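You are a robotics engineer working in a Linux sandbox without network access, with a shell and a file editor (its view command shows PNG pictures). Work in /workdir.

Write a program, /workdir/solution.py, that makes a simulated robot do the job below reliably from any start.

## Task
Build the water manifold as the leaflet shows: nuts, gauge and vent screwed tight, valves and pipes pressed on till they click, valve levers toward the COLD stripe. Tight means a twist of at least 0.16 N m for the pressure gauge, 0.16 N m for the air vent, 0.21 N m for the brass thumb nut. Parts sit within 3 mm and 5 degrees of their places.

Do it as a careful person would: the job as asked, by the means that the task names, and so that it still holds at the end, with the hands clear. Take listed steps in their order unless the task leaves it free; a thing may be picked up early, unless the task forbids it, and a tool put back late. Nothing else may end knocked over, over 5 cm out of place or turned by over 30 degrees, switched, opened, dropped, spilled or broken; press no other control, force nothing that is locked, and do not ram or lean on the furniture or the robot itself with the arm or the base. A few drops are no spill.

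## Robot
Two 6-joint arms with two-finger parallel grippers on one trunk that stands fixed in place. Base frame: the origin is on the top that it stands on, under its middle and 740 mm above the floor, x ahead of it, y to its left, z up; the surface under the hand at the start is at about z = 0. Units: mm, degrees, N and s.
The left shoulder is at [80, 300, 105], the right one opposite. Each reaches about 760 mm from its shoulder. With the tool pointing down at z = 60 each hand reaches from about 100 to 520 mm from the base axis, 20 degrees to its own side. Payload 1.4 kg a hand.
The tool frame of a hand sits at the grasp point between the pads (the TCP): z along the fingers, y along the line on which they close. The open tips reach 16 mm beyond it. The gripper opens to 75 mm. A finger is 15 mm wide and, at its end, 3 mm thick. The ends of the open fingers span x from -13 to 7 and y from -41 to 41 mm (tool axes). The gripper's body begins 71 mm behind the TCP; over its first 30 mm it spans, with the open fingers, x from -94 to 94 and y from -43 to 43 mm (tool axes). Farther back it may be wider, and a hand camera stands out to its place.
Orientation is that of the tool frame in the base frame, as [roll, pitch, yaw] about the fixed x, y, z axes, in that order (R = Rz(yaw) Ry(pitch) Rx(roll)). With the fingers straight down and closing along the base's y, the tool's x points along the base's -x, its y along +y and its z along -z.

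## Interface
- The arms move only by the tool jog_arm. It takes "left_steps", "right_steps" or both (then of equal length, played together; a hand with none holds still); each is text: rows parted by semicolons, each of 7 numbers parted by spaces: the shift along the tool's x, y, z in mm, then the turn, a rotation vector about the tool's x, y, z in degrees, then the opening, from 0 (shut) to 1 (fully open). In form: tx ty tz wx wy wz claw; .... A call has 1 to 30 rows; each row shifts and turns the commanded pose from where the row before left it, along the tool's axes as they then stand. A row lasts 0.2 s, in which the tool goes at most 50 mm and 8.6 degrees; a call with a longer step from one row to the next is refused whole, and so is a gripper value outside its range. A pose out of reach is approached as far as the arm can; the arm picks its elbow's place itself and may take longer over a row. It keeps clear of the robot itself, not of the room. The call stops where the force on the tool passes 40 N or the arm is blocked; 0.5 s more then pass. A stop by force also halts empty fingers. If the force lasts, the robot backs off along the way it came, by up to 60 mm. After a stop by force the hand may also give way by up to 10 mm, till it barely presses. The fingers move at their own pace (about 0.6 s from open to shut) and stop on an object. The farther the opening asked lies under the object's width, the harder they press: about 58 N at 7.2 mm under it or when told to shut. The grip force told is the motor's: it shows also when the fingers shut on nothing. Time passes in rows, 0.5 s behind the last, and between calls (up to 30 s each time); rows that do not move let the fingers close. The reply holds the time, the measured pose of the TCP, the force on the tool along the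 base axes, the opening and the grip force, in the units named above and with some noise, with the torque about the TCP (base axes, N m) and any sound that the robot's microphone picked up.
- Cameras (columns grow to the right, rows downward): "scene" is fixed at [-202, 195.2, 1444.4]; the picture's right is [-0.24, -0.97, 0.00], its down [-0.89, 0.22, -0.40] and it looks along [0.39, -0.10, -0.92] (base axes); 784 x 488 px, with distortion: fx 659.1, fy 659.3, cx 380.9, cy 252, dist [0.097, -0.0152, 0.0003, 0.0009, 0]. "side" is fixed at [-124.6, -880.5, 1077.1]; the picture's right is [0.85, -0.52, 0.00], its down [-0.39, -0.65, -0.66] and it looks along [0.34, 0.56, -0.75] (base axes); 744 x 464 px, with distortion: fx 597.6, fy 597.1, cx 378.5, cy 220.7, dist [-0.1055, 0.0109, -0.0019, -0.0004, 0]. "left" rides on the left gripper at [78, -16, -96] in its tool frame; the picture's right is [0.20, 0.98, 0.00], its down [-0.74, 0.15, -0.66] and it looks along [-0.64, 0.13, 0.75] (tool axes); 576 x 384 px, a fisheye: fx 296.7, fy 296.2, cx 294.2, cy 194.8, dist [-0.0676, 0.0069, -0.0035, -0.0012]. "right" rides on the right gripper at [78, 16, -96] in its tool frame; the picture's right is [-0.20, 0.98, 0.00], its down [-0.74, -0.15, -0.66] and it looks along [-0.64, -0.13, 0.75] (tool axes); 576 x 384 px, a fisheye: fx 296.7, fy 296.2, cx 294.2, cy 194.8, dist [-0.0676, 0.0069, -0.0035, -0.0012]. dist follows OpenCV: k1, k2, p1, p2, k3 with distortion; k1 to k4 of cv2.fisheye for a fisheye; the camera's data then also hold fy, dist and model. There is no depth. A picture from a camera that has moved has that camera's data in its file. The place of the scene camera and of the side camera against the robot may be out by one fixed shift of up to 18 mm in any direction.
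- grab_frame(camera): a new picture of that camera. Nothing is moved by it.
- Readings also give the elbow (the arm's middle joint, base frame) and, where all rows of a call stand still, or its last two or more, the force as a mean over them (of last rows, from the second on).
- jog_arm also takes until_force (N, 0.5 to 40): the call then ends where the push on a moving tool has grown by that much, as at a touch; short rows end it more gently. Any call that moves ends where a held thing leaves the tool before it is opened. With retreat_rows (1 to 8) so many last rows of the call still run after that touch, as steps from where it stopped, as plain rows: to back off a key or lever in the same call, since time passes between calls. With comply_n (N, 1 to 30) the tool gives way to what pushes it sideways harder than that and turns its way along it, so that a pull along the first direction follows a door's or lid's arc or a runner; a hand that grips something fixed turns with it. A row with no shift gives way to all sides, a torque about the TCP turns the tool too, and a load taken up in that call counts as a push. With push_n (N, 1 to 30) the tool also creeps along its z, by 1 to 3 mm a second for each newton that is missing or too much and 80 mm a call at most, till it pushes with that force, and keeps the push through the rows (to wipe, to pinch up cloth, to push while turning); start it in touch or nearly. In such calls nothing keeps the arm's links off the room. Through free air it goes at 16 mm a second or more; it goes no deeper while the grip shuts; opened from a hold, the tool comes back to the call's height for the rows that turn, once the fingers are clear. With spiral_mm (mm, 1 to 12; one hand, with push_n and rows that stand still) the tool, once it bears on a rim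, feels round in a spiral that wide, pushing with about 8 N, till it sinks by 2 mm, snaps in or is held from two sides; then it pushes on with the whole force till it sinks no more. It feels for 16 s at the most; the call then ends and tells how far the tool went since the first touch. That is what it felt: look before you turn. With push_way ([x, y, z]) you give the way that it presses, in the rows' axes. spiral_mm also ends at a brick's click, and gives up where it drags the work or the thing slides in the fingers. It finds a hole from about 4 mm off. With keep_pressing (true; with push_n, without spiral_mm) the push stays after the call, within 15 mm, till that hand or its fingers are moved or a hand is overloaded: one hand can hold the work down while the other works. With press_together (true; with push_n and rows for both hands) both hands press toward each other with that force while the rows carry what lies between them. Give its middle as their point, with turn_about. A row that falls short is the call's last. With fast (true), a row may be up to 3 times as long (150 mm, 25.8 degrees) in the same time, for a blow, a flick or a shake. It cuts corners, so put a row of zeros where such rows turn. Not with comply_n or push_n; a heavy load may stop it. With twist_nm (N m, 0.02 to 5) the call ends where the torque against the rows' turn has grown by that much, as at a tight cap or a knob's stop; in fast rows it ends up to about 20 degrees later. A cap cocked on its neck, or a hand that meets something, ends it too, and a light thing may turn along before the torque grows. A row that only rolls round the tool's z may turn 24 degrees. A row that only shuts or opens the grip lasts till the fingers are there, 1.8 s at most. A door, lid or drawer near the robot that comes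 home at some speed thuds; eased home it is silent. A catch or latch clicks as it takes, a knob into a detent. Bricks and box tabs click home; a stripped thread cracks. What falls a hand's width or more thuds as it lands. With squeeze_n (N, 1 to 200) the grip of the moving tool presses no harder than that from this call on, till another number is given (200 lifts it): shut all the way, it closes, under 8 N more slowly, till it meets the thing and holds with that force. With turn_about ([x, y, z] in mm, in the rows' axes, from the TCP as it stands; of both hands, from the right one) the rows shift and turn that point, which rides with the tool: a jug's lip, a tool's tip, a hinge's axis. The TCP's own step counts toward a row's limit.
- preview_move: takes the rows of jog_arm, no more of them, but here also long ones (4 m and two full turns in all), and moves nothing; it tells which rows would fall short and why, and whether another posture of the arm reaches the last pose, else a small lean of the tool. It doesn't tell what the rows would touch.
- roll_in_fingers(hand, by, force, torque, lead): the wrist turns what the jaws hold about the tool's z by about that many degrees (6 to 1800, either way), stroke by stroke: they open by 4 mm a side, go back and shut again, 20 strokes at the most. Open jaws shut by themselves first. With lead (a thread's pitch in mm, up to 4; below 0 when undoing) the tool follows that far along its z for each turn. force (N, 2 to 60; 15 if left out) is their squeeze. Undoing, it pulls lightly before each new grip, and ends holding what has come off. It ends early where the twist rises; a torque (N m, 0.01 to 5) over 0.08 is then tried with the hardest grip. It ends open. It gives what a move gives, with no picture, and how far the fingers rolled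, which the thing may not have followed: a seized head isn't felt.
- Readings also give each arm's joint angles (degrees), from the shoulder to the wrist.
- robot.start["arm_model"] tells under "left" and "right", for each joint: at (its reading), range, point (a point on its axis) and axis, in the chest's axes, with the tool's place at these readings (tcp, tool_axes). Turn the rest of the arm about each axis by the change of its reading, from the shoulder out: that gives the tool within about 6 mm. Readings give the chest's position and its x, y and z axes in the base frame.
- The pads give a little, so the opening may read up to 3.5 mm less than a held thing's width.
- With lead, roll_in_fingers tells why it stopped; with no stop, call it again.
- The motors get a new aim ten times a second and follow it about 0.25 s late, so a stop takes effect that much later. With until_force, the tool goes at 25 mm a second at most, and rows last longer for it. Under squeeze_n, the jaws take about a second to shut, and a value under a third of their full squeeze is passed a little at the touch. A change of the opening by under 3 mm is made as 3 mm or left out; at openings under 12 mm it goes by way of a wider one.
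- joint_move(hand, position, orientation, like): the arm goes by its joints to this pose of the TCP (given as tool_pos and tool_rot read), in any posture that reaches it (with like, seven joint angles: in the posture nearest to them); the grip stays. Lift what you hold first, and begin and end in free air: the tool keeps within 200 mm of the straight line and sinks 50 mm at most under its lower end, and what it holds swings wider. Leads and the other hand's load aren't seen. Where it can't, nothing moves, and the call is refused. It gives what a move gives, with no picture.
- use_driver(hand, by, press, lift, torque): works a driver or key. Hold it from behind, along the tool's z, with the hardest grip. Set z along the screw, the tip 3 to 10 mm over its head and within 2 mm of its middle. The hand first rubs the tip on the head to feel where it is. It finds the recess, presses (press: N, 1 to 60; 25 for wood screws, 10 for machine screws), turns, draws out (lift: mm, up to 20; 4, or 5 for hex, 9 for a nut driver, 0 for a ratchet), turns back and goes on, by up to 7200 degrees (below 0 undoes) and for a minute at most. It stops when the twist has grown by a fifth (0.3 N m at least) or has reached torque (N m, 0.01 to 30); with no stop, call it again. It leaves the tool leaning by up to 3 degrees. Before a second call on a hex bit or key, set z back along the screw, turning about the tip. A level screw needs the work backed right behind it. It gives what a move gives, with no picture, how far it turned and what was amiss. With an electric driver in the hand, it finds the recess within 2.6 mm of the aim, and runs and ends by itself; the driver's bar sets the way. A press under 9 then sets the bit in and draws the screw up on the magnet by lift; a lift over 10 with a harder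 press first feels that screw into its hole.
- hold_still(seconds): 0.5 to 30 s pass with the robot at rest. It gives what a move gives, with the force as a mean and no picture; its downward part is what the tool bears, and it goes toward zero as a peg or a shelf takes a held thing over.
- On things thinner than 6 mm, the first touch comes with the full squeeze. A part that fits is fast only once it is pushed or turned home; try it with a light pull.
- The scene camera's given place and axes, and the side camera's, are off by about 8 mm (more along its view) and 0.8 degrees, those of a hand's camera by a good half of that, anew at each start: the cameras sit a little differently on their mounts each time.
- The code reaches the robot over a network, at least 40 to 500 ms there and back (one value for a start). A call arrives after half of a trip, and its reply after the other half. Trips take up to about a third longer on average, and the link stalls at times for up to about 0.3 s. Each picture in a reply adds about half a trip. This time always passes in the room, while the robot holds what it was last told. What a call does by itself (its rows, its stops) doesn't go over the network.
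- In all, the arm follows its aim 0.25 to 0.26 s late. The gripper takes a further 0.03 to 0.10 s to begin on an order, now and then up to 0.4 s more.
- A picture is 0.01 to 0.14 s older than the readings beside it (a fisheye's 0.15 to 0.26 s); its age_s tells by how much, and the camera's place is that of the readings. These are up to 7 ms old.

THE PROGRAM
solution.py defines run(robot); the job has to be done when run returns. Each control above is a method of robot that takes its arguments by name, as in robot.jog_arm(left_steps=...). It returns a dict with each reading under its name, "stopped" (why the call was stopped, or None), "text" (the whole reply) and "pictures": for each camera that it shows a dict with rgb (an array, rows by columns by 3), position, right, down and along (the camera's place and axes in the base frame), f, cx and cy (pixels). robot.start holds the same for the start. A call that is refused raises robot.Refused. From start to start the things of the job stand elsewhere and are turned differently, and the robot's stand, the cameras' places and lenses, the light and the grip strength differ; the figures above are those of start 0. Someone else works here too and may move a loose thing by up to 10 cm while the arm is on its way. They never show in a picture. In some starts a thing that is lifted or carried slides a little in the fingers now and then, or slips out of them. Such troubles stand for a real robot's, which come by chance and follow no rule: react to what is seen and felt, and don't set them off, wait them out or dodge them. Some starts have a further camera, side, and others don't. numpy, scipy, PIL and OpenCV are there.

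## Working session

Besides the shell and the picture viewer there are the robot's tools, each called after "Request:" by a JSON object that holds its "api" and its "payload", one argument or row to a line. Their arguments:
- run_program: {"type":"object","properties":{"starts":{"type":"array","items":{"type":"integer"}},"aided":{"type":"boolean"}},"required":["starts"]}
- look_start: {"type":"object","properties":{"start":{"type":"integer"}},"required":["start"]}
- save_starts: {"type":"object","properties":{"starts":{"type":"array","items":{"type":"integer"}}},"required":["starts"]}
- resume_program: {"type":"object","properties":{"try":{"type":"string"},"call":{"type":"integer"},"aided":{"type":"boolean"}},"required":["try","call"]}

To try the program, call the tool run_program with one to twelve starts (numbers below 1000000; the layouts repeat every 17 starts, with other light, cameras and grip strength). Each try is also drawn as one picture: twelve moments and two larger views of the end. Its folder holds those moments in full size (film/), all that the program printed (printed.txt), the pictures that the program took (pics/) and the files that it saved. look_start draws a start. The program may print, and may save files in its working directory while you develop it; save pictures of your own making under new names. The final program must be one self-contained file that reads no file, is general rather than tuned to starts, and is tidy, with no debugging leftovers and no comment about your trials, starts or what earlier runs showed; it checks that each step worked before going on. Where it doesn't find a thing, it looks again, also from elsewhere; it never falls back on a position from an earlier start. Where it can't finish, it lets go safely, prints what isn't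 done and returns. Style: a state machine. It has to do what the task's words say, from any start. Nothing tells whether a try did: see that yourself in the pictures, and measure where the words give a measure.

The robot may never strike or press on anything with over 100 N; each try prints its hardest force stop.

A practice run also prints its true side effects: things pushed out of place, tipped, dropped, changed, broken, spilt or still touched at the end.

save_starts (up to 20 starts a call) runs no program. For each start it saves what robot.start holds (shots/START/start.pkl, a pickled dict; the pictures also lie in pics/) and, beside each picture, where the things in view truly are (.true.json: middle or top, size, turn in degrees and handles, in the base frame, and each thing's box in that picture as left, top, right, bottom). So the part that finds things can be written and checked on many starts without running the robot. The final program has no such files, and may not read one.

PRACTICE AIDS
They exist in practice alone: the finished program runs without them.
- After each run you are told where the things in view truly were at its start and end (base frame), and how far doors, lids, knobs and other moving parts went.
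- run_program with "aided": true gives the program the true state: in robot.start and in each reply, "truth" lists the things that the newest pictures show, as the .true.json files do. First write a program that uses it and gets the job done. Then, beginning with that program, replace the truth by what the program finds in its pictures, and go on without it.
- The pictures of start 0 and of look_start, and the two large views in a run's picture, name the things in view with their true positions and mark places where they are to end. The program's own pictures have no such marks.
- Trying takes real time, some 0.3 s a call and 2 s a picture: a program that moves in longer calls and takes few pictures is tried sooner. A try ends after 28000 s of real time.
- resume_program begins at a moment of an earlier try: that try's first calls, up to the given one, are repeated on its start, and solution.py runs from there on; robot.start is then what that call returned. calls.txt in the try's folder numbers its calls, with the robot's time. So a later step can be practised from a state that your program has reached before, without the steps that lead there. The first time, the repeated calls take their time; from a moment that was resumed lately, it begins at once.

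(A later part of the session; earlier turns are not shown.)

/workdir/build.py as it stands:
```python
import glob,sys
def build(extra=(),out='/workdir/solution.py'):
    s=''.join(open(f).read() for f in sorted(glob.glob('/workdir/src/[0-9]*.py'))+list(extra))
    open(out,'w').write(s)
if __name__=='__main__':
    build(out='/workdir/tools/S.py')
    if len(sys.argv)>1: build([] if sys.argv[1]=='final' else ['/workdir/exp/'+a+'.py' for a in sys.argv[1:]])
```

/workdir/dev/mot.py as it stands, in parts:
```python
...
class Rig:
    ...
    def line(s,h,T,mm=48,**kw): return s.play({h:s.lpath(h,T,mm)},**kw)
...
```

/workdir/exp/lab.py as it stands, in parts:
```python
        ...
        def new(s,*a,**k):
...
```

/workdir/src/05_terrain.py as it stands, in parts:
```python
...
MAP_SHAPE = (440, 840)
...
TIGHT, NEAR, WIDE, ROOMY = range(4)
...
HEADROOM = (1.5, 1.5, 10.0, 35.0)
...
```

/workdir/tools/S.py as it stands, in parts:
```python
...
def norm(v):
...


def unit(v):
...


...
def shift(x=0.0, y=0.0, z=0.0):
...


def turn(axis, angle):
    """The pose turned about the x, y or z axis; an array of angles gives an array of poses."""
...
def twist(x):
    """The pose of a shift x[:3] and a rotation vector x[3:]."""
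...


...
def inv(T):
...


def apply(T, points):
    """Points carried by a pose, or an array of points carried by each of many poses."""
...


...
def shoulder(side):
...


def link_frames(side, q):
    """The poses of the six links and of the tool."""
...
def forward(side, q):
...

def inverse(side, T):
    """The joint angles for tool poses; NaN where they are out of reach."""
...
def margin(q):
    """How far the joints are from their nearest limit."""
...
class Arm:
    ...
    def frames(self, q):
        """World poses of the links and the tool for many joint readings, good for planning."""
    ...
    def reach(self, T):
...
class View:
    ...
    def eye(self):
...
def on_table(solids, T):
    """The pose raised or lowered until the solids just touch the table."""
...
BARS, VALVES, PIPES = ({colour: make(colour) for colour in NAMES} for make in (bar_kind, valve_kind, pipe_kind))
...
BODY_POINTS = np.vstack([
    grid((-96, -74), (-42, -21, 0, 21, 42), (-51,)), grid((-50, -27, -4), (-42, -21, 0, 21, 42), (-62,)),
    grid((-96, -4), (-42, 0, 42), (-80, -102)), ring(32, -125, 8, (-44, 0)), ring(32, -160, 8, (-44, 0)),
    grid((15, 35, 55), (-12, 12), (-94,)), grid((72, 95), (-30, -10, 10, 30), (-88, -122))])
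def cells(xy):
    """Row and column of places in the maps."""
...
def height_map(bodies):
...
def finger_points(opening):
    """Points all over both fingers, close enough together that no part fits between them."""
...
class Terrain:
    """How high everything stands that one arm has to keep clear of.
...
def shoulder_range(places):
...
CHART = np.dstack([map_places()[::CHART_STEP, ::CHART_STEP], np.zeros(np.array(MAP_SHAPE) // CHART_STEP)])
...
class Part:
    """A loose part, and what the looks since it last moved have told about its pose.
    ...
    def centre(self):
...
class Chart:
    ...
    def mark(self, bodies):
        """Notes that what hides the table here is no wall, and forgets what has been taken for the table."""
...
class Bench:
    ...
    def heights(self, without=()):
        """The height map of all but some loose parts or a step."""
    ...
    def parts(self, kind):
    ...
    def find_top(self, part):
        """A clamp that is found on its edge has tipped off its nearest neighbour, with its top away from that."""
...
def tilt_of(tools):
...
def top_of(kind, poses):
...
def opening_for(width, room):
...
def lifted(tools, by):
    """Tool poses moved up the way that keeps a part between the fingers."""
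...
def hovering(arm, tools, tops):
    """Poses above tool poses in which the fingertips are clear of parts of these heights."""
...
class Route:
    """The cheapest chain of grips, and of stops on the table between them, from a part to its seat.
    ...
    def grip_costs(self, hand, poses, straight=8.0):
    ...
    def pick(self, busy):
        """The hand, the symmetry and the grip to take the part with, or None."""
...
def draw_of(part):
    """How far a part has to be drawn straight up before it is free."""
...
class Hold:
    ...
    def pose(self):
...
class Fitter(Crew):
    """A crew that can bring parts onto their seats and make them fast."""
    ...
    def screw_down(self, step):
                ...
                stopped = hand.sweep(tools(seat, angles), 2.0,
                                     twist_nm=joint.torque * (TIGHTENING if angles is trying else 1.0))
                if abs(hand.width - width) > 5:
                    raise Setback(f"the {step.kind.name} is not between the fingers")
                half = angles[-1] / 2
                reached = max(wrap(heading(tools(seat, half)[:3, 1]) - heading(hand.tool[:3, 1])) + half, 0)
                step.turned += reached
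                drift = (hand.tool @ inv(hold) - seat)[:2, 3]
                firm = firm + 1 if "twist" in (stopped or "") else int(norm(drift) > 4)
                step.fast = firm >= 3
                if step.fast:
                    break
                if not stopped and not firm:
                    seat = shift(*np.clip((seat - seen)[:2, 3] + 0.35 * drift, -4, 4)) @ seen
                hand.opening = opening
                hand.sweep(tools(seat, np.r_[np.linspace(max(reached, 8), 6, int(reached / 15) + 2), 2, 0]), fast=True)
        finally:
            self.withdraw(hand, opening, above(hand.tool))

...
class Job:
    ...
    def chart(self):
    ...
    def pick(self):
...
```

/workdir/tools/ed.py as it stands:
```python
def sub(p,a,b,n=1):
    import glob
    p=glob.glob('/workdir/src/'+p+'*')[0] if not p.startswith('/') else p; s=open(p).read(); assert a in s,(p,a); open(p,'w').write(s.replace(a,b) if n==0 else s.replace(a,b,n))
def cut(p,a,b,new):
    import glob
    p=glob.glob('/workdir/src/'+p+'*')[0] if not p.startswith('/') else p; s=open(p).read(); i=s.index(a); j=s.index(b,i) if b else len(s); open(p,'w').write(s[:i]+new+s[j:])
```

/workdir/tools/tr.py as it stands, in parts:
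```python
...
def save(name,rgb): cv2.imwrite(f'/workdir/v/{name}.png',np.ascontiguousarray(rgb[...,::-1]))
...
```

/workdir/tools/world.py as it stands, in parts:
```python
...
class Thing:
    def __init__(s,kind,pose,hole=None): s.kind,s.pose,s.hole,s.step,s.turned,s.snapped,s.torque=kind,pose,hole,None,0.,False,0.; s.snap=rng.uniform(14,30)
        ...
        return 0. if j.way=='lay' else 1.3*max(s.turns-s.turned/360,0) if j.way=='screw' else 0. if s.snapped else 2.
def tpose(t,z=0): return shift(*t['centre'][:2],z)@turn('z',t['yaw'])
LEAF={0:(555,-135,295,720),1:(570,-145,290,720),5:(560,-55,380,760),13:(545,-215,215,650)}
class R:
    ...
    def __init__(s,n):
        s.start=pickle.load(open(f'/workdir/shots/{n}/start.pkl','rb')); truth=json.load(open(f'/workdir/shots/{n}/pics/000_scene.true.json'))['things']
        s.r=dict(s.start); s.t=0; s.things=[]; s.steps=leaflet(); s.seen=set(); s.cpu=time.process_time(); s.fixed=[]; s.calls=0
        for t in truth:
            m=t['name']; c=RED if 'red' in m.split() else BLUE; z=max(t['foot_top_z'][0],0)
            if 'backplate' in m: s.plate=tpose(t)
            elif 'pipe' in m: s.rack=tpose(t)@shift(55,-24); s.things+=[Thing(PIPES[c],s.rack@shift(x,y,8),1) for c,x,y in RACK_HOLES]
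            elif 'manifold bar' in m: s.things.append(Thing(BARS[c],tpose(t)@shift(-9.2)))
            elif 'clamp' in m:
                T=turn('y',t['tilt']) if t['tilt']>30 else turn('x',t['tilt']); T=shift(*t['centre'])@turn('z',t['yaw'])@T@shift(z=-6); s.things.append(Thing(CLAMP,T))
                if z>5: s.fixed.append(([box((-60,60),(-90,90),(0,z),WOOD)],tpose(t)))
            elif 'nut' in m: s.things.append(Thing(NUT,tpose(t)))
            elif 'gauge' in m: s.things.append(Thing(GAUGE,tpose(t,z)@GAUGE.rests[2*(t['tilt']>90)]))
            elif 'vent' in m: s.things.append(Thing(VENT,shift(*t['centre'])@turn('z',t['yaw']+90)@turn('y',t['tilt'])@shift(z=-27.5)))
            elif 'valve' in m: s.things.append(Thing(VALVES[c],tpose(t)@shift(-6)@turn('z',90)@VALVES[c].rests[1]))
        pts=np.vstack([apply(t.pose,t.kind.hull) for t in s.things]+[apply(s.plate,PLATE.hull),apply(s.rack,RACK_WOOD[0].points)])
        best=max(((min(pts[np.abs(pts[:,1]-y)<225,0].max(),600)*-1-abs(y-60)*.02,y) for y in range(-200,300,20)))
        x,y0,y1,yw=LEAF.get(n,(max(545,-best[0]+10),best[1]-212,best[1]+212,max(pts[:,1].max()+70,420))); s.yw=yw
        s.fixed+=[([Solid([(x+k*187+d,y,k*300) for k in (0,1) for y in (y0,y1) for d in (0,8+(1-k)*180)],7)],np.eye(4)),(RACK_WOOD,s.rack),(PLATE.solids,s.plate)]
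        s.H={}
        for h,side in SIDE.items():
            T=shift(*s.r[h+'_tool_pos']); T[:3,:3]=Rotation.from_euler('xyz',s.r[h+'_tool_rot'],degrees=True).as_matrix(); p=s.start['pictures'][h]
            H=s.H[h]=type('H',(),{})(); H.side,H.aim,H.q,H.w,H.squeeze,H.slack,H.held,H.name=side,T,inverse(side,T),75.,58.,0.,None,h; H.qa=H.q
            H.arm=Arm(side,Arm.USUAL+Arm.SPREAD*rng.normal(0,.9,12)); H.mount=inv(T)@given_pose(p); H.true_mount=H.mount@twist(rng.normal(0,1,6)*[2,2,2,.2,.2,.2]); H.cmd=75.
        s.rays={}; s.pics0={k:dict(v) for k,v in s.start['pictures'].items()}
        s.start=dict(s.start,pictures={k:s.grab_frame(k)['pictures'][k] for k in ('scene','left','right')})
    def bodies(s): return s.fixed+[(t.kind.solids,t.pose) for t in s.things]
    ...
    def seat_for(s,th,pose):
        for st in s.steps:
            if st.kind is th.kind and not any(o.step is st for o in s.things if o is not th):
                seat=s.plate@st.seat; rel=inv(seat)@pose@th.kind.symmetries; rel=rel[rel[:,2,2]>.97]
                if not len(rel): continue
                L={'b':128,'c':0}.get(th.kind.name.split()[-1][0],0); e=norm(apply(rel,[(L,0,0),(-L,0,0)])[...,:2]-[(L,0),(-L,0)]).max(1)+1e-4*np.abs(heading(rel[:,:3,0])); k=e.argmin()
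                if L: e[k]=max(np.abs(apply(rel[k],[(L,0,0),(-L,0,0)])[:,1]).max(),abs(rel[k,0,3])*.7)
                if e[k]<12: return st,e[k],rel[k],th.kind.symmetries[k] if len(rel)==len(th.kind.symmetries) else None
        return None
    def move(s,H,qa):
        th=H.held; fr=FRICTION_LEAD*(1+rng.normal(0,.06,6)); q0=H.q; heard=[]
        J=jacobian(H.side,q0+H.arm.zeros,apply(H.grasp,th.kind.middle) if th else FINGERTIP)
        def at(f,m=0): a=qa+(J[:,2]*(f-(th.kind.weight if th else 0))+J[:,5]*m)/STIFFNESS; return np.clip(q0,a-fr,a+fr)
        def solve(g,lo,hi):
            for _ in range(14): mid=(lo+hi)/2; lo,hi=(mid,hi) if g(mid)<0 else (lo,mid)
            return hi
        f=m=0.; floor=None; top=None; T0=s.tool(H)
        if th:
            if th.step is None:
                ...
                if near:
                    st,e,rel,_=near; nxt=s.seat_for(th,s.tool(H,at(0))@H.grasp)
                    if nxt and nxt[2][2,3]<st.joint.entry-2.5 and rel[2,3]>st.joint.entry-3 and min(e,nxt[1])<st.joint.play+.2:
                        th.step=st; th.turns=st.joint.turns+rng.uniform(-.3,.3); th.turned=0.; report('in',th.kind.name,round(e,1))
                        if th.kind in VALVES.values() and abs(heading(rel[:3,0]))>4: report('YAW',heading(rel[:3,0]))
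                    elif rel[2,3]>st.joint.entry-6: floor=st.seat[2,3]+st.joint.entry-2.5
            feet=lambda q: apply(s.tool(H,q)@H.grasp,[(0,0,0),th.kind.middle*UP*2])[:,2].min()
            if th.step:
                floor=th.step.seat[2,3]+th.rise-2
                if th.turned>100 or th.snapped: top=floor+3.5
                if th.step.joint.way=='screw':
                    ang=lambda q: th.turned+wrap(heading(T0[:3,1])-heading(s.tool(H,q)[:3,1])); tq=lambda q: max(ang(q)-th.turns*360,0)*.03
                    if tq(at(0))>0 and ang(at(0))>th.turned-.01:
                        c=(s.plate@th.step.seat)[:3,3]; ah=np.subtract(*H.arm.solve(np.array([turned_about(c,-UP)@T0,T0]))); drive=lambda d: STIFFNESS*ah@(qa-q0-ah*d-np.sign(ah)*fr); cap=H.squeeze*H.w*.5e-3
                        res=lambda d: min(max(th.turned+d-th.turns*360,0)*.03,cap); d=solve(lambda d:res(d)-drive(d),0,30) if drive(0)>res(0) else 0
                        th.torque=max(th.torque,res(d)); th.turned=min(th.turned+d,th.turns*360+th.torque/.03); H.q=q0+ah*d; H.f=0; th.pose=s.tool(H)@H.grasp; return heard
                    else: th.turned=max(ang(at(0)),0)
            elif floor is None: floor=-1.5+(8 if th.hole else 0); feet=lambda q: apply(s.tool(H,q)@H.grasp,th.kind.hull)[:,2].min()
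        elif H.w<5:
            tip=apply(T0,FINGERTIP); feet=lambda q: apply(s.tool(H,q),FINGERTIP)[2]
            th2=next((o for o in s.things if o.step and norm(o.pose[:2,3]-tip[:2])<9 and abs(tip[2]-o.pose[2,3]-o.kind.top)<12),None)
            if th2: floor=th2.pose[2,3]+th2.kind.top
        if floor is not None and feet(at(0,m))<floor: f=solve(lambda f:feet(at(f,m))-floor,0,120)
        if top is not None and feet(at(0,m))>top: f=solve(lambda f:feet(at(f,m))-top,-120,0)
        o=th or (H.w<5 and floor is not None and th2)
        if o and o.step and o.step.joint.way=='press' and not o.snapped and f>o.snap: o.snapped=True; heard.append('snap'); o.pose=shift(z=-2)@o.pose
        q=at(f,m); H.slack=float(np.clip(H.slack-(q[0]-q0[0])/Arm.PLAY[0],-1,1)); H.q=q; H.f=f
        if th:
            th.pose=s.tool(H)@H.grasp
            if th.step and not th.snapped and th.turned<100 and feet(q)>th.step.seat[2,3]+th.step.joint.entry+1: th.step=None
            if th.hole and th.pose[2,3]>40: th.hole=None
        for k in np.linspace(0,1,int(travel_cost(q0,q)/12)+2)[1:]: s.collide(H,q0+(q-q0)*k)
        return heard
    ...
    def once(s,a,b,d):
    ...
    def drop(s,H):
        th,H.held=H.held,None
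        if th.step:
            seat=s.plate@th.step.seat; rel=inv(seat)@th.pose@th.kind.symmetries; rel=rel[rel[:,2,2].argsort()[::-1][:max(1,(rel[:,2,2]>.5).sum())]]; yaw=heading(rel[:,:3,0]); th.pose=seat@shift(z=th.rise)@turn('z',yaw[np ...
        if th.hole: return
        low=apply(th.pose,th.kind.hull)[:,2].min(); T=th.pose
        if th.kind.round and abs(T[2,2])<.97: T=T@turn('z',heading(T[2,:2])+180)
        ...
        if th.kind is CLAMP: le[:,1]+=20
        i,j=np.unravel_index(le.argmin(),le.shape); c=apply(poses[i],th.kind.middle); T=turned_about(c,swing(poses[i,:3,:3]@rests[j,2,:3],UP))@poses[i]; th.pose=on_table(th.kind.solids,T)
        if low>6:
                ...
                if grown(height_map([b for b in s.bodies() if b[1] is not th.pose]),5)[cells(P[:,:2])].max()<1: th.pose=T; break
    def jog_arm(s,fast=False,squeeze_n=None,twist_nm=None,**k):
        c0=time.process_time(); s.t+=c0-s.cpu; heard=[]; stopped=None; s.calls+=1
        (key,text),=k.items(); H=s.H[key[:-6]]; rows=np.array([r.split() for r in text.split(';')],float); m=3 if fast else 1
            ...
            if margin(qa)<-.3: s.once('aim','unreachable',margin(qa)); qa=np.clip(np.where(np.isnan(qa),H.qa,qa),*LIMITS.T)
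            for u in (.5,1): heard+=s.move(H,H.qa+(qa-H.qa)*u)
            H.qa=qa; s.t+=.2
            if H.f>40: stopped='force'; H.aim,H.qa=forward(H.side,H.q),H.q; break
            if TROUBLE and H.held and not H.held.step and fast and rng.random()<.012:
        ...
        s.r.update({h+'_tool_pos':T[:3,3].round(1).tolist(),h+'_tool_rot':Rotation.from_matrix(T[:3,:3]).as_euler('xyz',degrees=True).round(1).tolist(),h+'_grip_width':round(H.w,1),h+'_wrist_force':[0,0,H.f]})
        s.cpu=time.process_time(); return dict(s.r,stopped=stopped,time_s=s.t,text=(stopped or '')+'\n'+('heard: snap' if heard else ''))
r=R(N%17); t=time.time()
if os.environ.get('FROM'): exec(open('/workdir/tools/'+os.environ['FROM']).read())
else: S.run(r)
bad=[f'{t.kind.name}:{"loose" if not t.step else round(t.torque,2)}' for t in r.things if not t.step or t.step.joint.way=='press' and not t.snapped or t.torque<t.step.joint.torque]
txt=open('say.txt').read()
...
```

```bash
cd /workdir && cat > /tmp/e3.py <<'E'
import sys; sys.path.insert(0,'/workdir/tools')
from ed import *
sub('11','''                firm = firm + 1 if "twist" in (stopped or "") else int(norm(drift) > 4)
                step.fast = firm >= 3
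''','''                firm = firm + 1 if stopped and ("twist" in stopped or "torque" in stopped) else int(norm(drift) > 4)
                step.fast = firm >= (3 if step.turned > 0.6 * 360 * joint.turns else 6)
''')
W='/workdir/tools/world.py'
sub(W,'th.kind.symmetries','th.kind.likenesses',0)
sub(W,"tpose(t)@shift(-6)@turn('z',90)@VALVES[c].rests[1]","tpose(t)@shift(-6)@turn('z',90)@VALVES[c].rests[1]")
sub(W,"2.\ndef tpose","2.*(s.pose[2,2]>0)\ndef tpose")
sub(W,"and not o.snapped and f>o.snap:","and not o.snapped and f>o.snap and o.pose[2,2]>0:")
sub(W,"                floor=th.step.seat[2,3]+th.rise-2\n","                floor=th.step.seat[2,3]+th.rise-2+6*(th.kind in VALVES.values() and th.pose[2,2]>0 and not th.snapped)\n")
sub(W,"th.pose=seat@shift(z=th.rise)@turn('z',yaw[np.abs(yaw).argmin()]*(th.kind.radius<50)); return","up=th.pose[2,2]>0; th.pose=seat@shift(z=th.rise)@turn('z',yaw[np.abs(yaw).argmin()]*(th.kind.radius<50))@(np.eye(4) if up else th.kind.over); return")
sub(W,"@poses[i]; th.pose=on_table(th.kind.solids,T)","@T; th.pose=on_table(th.kind.solids,T)")
sub(W,"cap=H.squeeze*H.w*.5e-3","cap=H.squeeze*H.w*.27e-3")
sub(W,"th.torque=max(th.torque,res(d));","H.m=res(d) if drive(0)>res(0) else max(drive(0),0); th.torque=max(th.torque,H.m);")
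sub(W,"th=H.held; fr=","H.m=0; th=H.held; fr=")
sub(W,"            if H.f>40:","            if twist_nm and H.m>twist_nm+.03: stopped='the twist'; H.aim,H.qa=forward(H.side,H.q),H.q; break\n            if H.f>40:")
sub(W,"            for u in (.5,1):","            if qa[3]>91-H.arm.offsets[3]-.1*qa[1]: s.once('J4','blocked',qa[3]-(91-H.arm.offsets[3]-.1*qa[1])); qa[3]=91-H.arm.offsets[3]-.1*qa[1]\n            if s.selfhit(H,qa): s.once('self','body',0); far=True; H.aim=forward(H.side,H.qa); break\n            for u in (.5,1):")
sub(W,"heard=[]; stopped=None; s.calls+=1","heard=[]; stopped=None; far=False; s.calls+=1")
sub(W,"text=(stopped or '')+","text=(stopped or '')+'out of reach'*far+")
sub(W,"    def jog_arm(","""    def selfhit(s,H,q):
        F=link_frames(H.side,q); X=apply(inv(F[1])@F[6],np.vstack([BODY_POINTS,finger_points(round(H.w))])); X[:,2]-=X[:,2].clip(0,264); return norm(X).min()<62
    def preview_move(s,**k):
        (key,text),=k.items(); H=s.H[key[:-6]]; T=H.aim; s.t+=.2; bad=False
        for x in np.array([r.split() for r in text.split(';')],float): T=T@twist(x[:6]); q=inverse(H.side,T); bad|=bool(margin(q)<-.3 or s.selfhit(H,q))
        return dict(text='would fall short' if bad else 'every row is in reach')
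    def joint_move(s,hand,position,orientation,like):
        H=s.H[hand]; H.aim=shift(*position); H.aim[:3,:3]=Rotation.from_euler('xyz',orientation,degrees=True).as_matrix()
        return s.jog_arm(**{hand+'_steps':f'0 0 0 0 0 0 {H.cmd/75}'})
    def jog_arm(""")
sub(W,"or t.torque<t.step.joint.torque]","or t.torque<t.step.joint.torque or t.pose[2,2]<0]")
sub(W,"if os.environ.get('FROM')","if os.environ.get('FLIP'):\n    for th in r.things[::2]:\n        if th.kind in VALVES.values(): th.pose=th.pose@th.kind.over\nif os.environ.get('FROM')")
E
python /tmp/e3.py && python build.py lab && cat > tools/t44.py <<'E'
# reachability of every part of a layout with truth poses (FROM script for world.py)
import time as _t
out=[]
for n in map(int,os.environ['LAYOUTS'].split()):
    w=R.__new__(R); w.grab_frame=lambda k:dict(pictures={k:w.pics0[k]}); w.__init__(n)
    crew=Fitter(w); B=crew.bench; B.plate,B.rack=w.plate,w.rack; B.chart.seen[:]=1; B.chart.wood[:]=1
    L=[f for f in w.fixed if f[0][0].colour==7][0]; B.chart.wood[height_map([L])[::4,::4]>0]=0; B.chart.wood[(CHART[...,1]>w.yw)|(CHART[...,0]>800)|(CHART[...,1]<w.yw-1600)]=0
    for h in crew.hands: h.arm=w.H[h.name].arm
    B.loose=[Part(t.kind,t.pose,.7,hole=t.hole) for t in w.things]; B.chart.mark(B.bodies()); line=[]
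    for st in B.steps:
        ps=sorted(B.parts(st.kind),key=lambda p:shoulder_range(p.centre))
        if not ps: line.append(f'{st.kind.name}:MISSING'); st.placed=True; continue
        p=ps[0]; B.find_top(p); t0=_t.process_time(); ro=Route(B,crew.hands,p,st); c=ro.pick(crew.busy); dt=_t.process_time()-t0
        if c is None: line.append(f'[{st.kind.name} {p.centre[:2].round().astype(int).tolist()} r{shoulder_range(p.centre):.0f} NONE {"grip" if ro.stops is None else "route"}]')
        else:
            tot=ro.grip_costs(c[0],p.pose[None],draw_of(p))[0][:,c[2]].min()+ro.onward[c[0]][c[2]]
            line.append(f'{st.kind.name.split()[-1][:2]}{tot:.0f}'+(f'({dt:.0f}s)' if dt>4 else ''))
        B.loose.remove(p); st.placed=True
    print(n,' '.join(line),flush=True)
sys.exit()
E
cd tools && (LAYOUTS="0 1 2 3 4 5 6 7 8" FROM=t44.py python world.py 100 > /tmp/a.out 2>&1 & LAYOUTS="9 10 11 12 13 14 15 16" FROM=t44.py python world.py 101 > /tmp/b.out 2>&1; wait; cat /tmp/a.out /tmp/b.out)
```

```text
0 ba1 ba1 cl1 cl6 nu2 nu25 ve44 ga1 va48 va49 va54 va45 va32 va48 pi10 pi7 pi5 pi9 pi5 pi4
1 ba0 ba1 cl1 cl57 nu0 nu25 [vent [485, -205] r436 NONE grip] ga7 va45 va27 va55 va46 va50 va65 pi14 pi10 pi8 pi10 pi8 pi5
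2 ba1 ba1 cl0 cl3 nu1 nu14 [vent [511, -207] r460 NONE grip] ga1 va50 va46 va50 [blue valve [152, -291] r93 NONE grip] va45 [blue valve [505, -90] r492 NONE grip] pi10 pi8 pi5 pi9 pi5 pi4
3 ba0 ba17 cl18 [clamp [519, 133] r488 NONE route] nu1 [nut [367, 225] r316 NONE route] ve44 ga20 va27 [red valve [415, -813] r624 NONE grip] [red valve [560, -777] r691 NONE grip] va30 va48 [blue valve [601, -537] r591 NONE grip] pi3 pi4 pi5 pi3 pi3 pi4
4 ba1 ba7 cl1 cl3 nu1 nu6 ve36 ga13 va28 va49 va60 [blue valve [170, -275] r113 NONE grip] va53 va48 pi14 pi11 pi9 pi13 pi9 pi6
5 ba1 ba1 cl0 cl6 nu0 nu22 [vent [513, -289] r453 NONE grip] ga20 va45 va46 va31 va45 va47 va28 pi18 pi14 pi14 pi13 pi10 pi10
6 ba1 ba0 cl1 cl3 nu1 nu31 [vent [478, -272] r419 NONE grip] ga4 va45 va27 va54 va27 va52 va27 pi14 pi10 pi9 pi13 pi9 pi6
7 ba3 ba6 cl25 cl4 nu3 nu23 ve49 ga3 va46 va52 [red valve [656, -555] r649 NONE grip] va29 va28 va56 pi5 pi3 pi3 pi5 pi3 pi3
8 ba0 ba16 cl1 cl91 [nut [119, 397] r114 NONE grip] nu1 ve45 ga6 va47 va47 va47 va46 [blue valve [584, -244] r527 NONE grip] va53 pi3 pi3 pi4 pi3 pi3 pi4
9 ba0 ba5 cl1 cl84 nu1 nu1 ve47 ga23 va39 va46 va53 va55 va50 va32 pi4 pi5 pi8 pi5 pi6 pi10
10 ba17 ba6 cl84 cl24 nu1 nu1 ve44 ga50 va46 va46 va52 va46 va29 va47 pi6 pi10 pi7 pi10 pi9 pi5
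11 ba1 ba1 cl1 cl15 nu1 nu27 ve48 ga29 va45 va45 [red valve [538, -317] r479 NONE grip] va45 va45 va28 pi15 pi18 pi14 pi10 pi10 pi10
12 ba2 ba1 cl1 cl6 nu1 nu22 ve45 ga3 va52 va46 va57 [blue valve [157, -315] r98 NONE grip] va28 va49 pi10 pi8 pi6 pi8 pi5 pi5
13 ba1 ba1 cl1 cl10 nu1 nu18 ve52 ga1 va45 va48 [red valve [592, -510] r572 NONE grip] va26 va47 va52 pi6 pi5 pi5 pi5 pi4 pi3
14 ba12 ba3 cl1 cl5 nu1 nu46 ve58 ga8 va29 va47 [red valve [626, -496] r599 NONE grip] [blue valve [135, -361] r97 NONE grip] va49 va29 pi5 pi5 pi6 pi4 pi4 pi5
15 ba1 ba0 cl0 cl7 nu0 nu11 ve47 ga1 va46 va49 va56 va45 va45 va46 pi11 pi9 pi6 pi9 pi6 pi5
16 ba1 ba16 cl0 cl5 nu0 nu22 ve48 ga17 va50 va28 va48 va45 va45 [blue valve [504, -166] r463 NONE grip] pi9 pi6 pi5 pi6 pi5 pi4
```

```bash
cd /workdir/tools && cat > t45.py <<'E'
# why has a part no grip? CASES="n:x,y ..."
tiles=[]
for case in os.environ['CASES'].split():
    n,xy=case.split(':'); n=int(n); xy=np.array(xy.split(','),float)
    w=R.__new__(R); w.grab_frame=lambda k:dict(pictures={k:w.pics0[k]}); w.__init__(n)
    crew=Fitter(w); B=crew.bench; B.plate,B.rack=w.plate,w.rack; B.chart.seen[:]=1; B.chart.wood[:]=1
    L=[f for f in w.fixed if f[0][0].colour==7][0]; B.chart.wood[height_map([L])[::4,::4]>0]=0; B.chart.wood[(CHART[...,1]>w.yw)|(CHART[...,0]>800)|(CHART[...,1]<w.yw-1600)]=0
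    for h in crew.hands: h.arm=w.H[h.name].arm
    B.loose=[Part(t.kind,t.pose,.7,hole=t.hole) for t in w.things]; B.chart.mark(B.bodies())
    p=min(B.loose,key=lambda p:norm(p.centre[:2]-xy)); k=p.kind; h=min(crew.hands,key=lambda h:norm(p.centre-shoulder(h.side))); arm=h.arm
    B.loose=[o for o in B.loose if o is p or o.kind.radius<50]
    print('==',n,k.name,p.centre,'axis',p.pose[:3,2].round(2),'radial',unit((p.centre-shoulder(h.side))*[1,1,0]).round(2),'J4 off',arm.offsets[3].round(1))
    tools=(p.pose@k.symmetries[:,None]@k.grips).reshape(-1,4,4); W=np.tile(k.widths,len(k.symmetries)); T=Terrain(B.heights([p]),arm,0); T0=Terrain(np.zeros(MAP_SHAPE,np.float32),arm,0)
    ok=(tools[:,2,2]<-.4)&(np.abs(tools[:,2,1])<.86); print(' down',ok.sum(),end='')
    ok&=arm.reach(tools)>2.5; print(' reach',ok.sum(),end=''); ok&=arm.reach(lifted(tools,8))>2.5; ok&=arm.reach(hovering(arm,tools,top_of(k,p.pose)))>2.5; print(' hover',ok.sum())
    for i in np.flatnonzero(ok)[np.argsort(np.abs(tools[ok,2,1])*60+tilt_of(tools[ok])*.3)][:int(os.environ.get('TOP',5))]:
        q=arm.solve(tools[i][None]); F=arm.frames(q); o=opening_for(W[i],10); fp=apply(tools[i],finger_points(o)); bp=apply(tools[i],BODY_POINTS)
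        links=np.concatenate([apply(F[2],[(0,0,0),(-60,0,80),(-60,0,160)]),apply(F[3],[(0,0,0)]),apply(F[5],[(0,0,0)])],-2)[0]
        def d(P,l): c=P[:,2]-T.maps[l][cells(P[:,:2])]-HEADROOM[l]; return f'{c.min():.0f}'+(f'@{P[c.argmin()].round().astype(int).tolist()}' if c.min()<0 else '')
        X=apply(inv(F[1][0]),np.vstack([fp,bp])); X[:,2]-=X[:,2].clip(0,264)
        print(f'   w{W[i]} tilt {tilt_of(tools[i]):.0f} roll {tools[i,2,1]:.2f} q',q[0].round().astype(int),'fingers',d(fp,TIGHT),'body',d(bp,NEAR),'links',d(links,ROOMY),'self',norm(X).min().round())
sys.exit()
E
CASES="1:485,-205 2:511,-207 5:513,-289 2:152,-291 2:505,-90 3:415,-813 3:601,-537 8:119,397 11:538,-317 13:592,-510 16:504,-166" TOP=3 FROM=t45.py python world.py 100
```

```text
== 1 vent [ 485.1 -204.7   23. ] axis [-0.5 -0.9  0. ] radial [ 1.   0.2 -0. ] J4 off 2.3
 down 188 reach 91 hover 87
   w54 tilt 0 roll 0.00 q [10 46 61 71 90 36] fingers -22@[463, -232, 17] body 32 links 137 self 189.0
   w30 tilt 0 roll 0.00 q [ 17  45  65  69  90 -47] fingers -26@[463, -203, 13] body 22 links 120 self 207.0
   w54 tilt 15 roll 0.00 q [ 13  33  82  52 100  39] fingers -21@[463, -229, 18] body 3 links 79 self 240.0
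== 2 vent [ 510.9 -207.3   17. ] axis [ 0.2  1.  -0.1] radial [ 1.   0.2 -0. ] J4 off -2.4
 down 170 reach 47 hover 46
   w30 tilt 5 roll 0.00 q [  9  46  63  74  94 111] fingers -3@[490, -194, 6] body 40 links 118 self 243.0
   w30 tilt 10 roll 0.00 q [  3  42  73  64  80 106] fingers -4@[447, -196, 85] body -33@[451, -298, 56] links 105 self 256.0
   w30 tilt 10 roll 0.00 q [ 13  48  59  71  80 -64] fingers -4@[488, -205, 6] body 10 links 101 self 248.0
== 5 vent [ 513.2 -289.2   15. ] axis [-0.6  0.8  0. ] radial [ 1.  0. -0.] J4 off 1.8
 down 188 reach 105 hover 101
   w54 tilt 0 roll 0.00 q [  5  51  53  73  89 -35] fingers -0@[489, -268, 9] body 49 links 155 self 181.0
   w30 tilt 0 roll 0.00 q [-2 48 60 69 89 48] fingers -5@[492, -295, 5] body 20 links 151 self 214.0
   w54 tilt 15 roll 0.00 q [  1  36  78  51  80 -37] fingers -2@[488, -265, 7] body 61 links 152 self 244.0
== 2 blue valve [ 152.3 -291.4   11. ] axis [ 0.8  0.6 -0. ] radial [ 1.   0.1 -0. ] J4 off 0.7
 down 70 reach 40 hover 39
   w38.5 tilt 0 roll -0.00 q [ 20 -28 151  55  91 -15] fingers 1 body -275@[105, -337, 107] links 149 self 8.0
   w56.0 tilt 0 roll 0.00 q [ 35 -47 156  69  91 -90] fingers -349@[116, -305, 33] body -306@[66, -244, 76] links 155 self 28.0
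   w56.0 tilt 0 roll -0.00 q [-12 -34 152  60  92  43] fingers -322@[110, -321, 59] body -269@[88, -254, 113] links 155 self 36.0
== 2 blue valve [505.3 -89.7  11. ] axis [-0.8  0.7 -0. ] radial [ 0.9  0.4 -0. ] J4 off -1.2
 down 70 reach 44 hover 43
   w38.5 tilt 0 roll -0.00 q [  31   50   57   72   90 -107] fingers 1 body -3@[591, -126, 107] links 148 self 243.0
   w38.5 tilt 15 roll 0.00 q [ 26  52  53  69 104  68] fingers -0@[478, -103, 1] body -17@[584, -104, 92] links 153 self 247.0
   w56.0 tilt 15 roll -0.00 q [ 25  50  54  61  84 -22] fingers 5 body -29@[590, -56, 98] links 102 self 217.0
== 3 red valve [ 415.2 -813.4   11. ] axis [ 0.8  0.5 -0. ] radial [ 0.6 -0.8 -0. ] J4 off -1.4
 down 70 reach 10 hover 10
   w56.0 tilt 45 roll -0.00 q [-54  55  57  25  92  -1] fingers 3 body -24@[368, -685, 15] links 97 self 304.0
   w56.0 tilt 60 roll -0.00 q [-54  46  84  -8  93  -2] fingers 3 body -43@[354, -664, -4] links 65 self 329.0
   w38.5 tilt 30 roll 0.50 q [-58  62  45  46  90  86] fingers -14@[418, -790, -13] body 36 links 100 self 279.0
== 3 blue valve [ 601.  -537.4   11. ] axis [ 1.  -0.1 -0. ] radial [ 0.9 -0.4 -0. ] J4 off -2.8
 down 70 reach 6 hover 6
   w38.5 tilt 30 roll -0.00 q [-25  65  32  56  81 -16] fingers -1@[595, -509, 0] body 36 links 147 self 234.0
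   w38.5 tilt 45 roll -0.00 q [-26  47  72  19  76 -15] fingers -1@[598, -509, 1] body -54@[432, -549, 35] links 95 self 310.0
   w38.5 tilt 60 roll -0.00 q [-28  42  93 -11  72 -11] fingers -0@[597, -512, 1] body -96@[432, -549, -7] links 12 self 323.0
== 8 nut [119. 397.   7.] axis [0. 0. 1.] radial [ 0.5  0.8 -0. ] J4 off 3.9
 down 360 reach 233 hover 231
   w28 tilt 0 roll 0.00 q [-65 -25 148  51  90  -8] fingers 2 body -274@[106, 319, 107] links 149 self 8.0
   w28 tilt 0 roll 0.00 q [-69 -25 148  51  90   3] fingers 2 body -274@[107, 324, 107] links 149 self 4.0
   w28 tilt 0 roll 0.00 q [-74 -25 148  52  90  14] fingers 2 body -274@[106, 324, 107] links 149 self 5.0
== 11 red valve [ 538.3 -317.3   11. ] axis [ 0.8  0.6 -0. ] radial [ 1. -0. -0.] J4 off 0.3
 down 70 reach 14 hover 14
   w38.5 tilt 15 roll -0.00 q [ -3  44  68  56  80 -39] fingers -0@[511, -304, 1] body 69 links 146 self 248.0
   w56.0 tilt 15 roll -0.00 q [ -2  46  61  61 101  49] fingers 5 body -5@[443, -250, 84] links 160 self 245.0
   w38.5 tilt 30 roll -0.00 q [ -7  34  87  37  69 -40] fingers -1@[514, -302, 0] body 44 links 125 self 289.0
== 13 red valve [ 591.8 -509.6   11. ] axis [-0.9 -0.4 -0. ] radial [ 0.9 -0.4 -0. ] J4 off 3.5
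 down 70 reach 11 hover 10
   w38.5 tilt 30 roll 0.00 q [-27  61  39  58  67 -45] fingers -1@[596, -539, 0] body 44 links 147 self 253.0
   w56.0 tilt 30 roll 0.00 q [-18  58  44  54 112  46] fingers 4 body 50 links 152 self 255.0
   w38.5 tilt 35 roll 0.00 q [-28  56  51  49  63 -44] fingers -1@[596, -538, 0] body 33 links 142 self 269.0
== 16 blue valve [ 503.8 -166.4   11. ] axis [ 0.9 -0.4 -0. ] radial [ 1.   0.3 -0. ] J4 off 2.3
 down 70 reach 12 hover 12
   w38.5 tilt 0 roll -0.00 q [14 57 45 76 90 37] fingers -29@[587, -171, 80] body -91@[615, -171, 69] links 41 self 178.0
   w56.0 tilt 0 roll 0.00 q [ 21  51  53  73  90 -46] fingers -16@[557, -141, 59] body -34@[580, -103, 76] links 81 self 196.0
   w56.0 tilt 12 roll 0.00 q [ 17  41  71  58  81 -48] fingers 6 body -16@[573, -117, 94] links 160 self 245.0
```

```bash
cd /workdir/tools && python t43.py 2>&1 | head -20 | cut -c1-150; CASES="2:152,-291 8:119,397 14:135,-361" TOP=400 FROM=t45.py python world.py 100 > /tmp/c.out; awk '/^==/{print;n=0;next} /down/{print;next} {if ($NF>55 && n++<9) print}' /tmp/c.out
```

```text
Counter({"the arm would meet the robot's body": 423, 'every row is in reach': 237}) 9637 423
ok admitted TIGHT 0.62 WIDE 0.56
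bad admitted TIGHT 0.03 WIDE 0.02
bad-1 admitted TIGHT 0.05 WIDE 0.04
bad-2 admitted TIGHT 0.09 WIDE 0.07
upper finger ok min [29. 38. 45. 53.]
upper cam ok min [ 2. 17. 27. 37.]
upper motor ok min [ 54.  72.  93. 113.]
upper tail ok min [ 38.  76.  88. 106.]
upper body ok min [46. 63. 73. 81.]
base finger ok min [39. 65. 75. 86.]
base cam ok min [46. 59. 76. 92.]
base motor ok min [ 84. 113. 136. 159.]
base tail ok min [ 58.  99. 116. 135.]
base body ok min [ 66.  92. 105. 118.]
mast finger ok min [ 8. 33. 49. 70.]
mast cam ok min [ 0. 39. 58. 86.]
mast motor ok min [ 23.  65.  80. 105.]
mast tail ok min [ 7. 29. 52. 81.]
mast body ok min [23. 58. 72. 93.]
== 2 blue valve [ 152.3 -291.4   11. ] axis [ 0.8  0.6 -0. ] radial [ 1.   0.1 -0. ] J4 off 2.3
 down 70 reach 40 hover 39
== 8 nut [119. 397.   7.] axis [0. 0. 1.] radial [ 0.5  0.8 -0. ] J4 off 2.1
 down 360 reach 233 hover 232
   w28 tilt 20 roll 0.00 q [-32  -7 143  59 101 -30] fingers 2 body 33 links 125 self 59.0
   w28 tilt 30 roll 0.00 q [-100    2  141   61   74   31] fingers 2 body 14 links 105 self 63.0
   w28 tilt 30 roll 0.00 q [-28   4 139  62 104 -24] fingers 2 body 14 links 105 self 58.0
   w28 tilt 40 roll 0.00 q [-16  11 140  62 110 -24] fingers 2 body -5@[215, 324, -3] links 82 self 60.0
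   w28 tilt 40 roll 0.00 q [-113    8  142   61   68   31] fingers 2 body -5@[45, 493, -3] links 82 self 57.0
   w28 tilt 40 roll 0.00 q [-103   13  137   64   71   26] fingers 2 body -5@[72, 508, -3] links -391@[9, 546, 177] self 59.0
   w28 tilt 40 roll 0.00 q [-60  22 124  71  91   1] fingers 2 body -5@[215, 471, -3] links -785@[220, 563, 174] self 58.0
   w28 tilt 40 roll 0.00 q [-69  22 125  71  87   6] fingers 2 body -5@[192, 493, -3] links -717@[179, 581, 174] self 57.0
   w28 tilt 55 roll 0.00 q [-106   29  131   68   68   19] fingers -13@[80, 475, -11] body -37@[78, 502, -36] links -450@[-12, 575, 118] self 56.0
== 14 blue valve [ 135.4 -361.    11. ] axis [ 0.1  1.  -0. ] radial [ 0.8 -0.6 -0. ] J4 off 1.8
 down 70 reach 41 hover 41
```

```bash
cd /workdir/tools && python - <<'E'
from tr import *
import cv2,numpy as np
from PIL import Image
ims=[]
for n,box in ((2,(470,250,700,470)),(8,(190,270,420,488)),(14,(470,250,700,470))):
    im=Image.open(f'/workdir/shots/{n}/pics/000_scene.png').convert('RGB'); ims.append(im)
W=Image.new('RGB',(784*2,488*2))
for k,im in enumerate(ims): W.paste(im,(784*(k%2),488*(k//2)))
W.paste(Image.open('/workdir/start0/pics/000_side.png').convert('RGB'),(784,488))
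W.save('/workdir/v/a.png')
E
```

```text
(no output)
```

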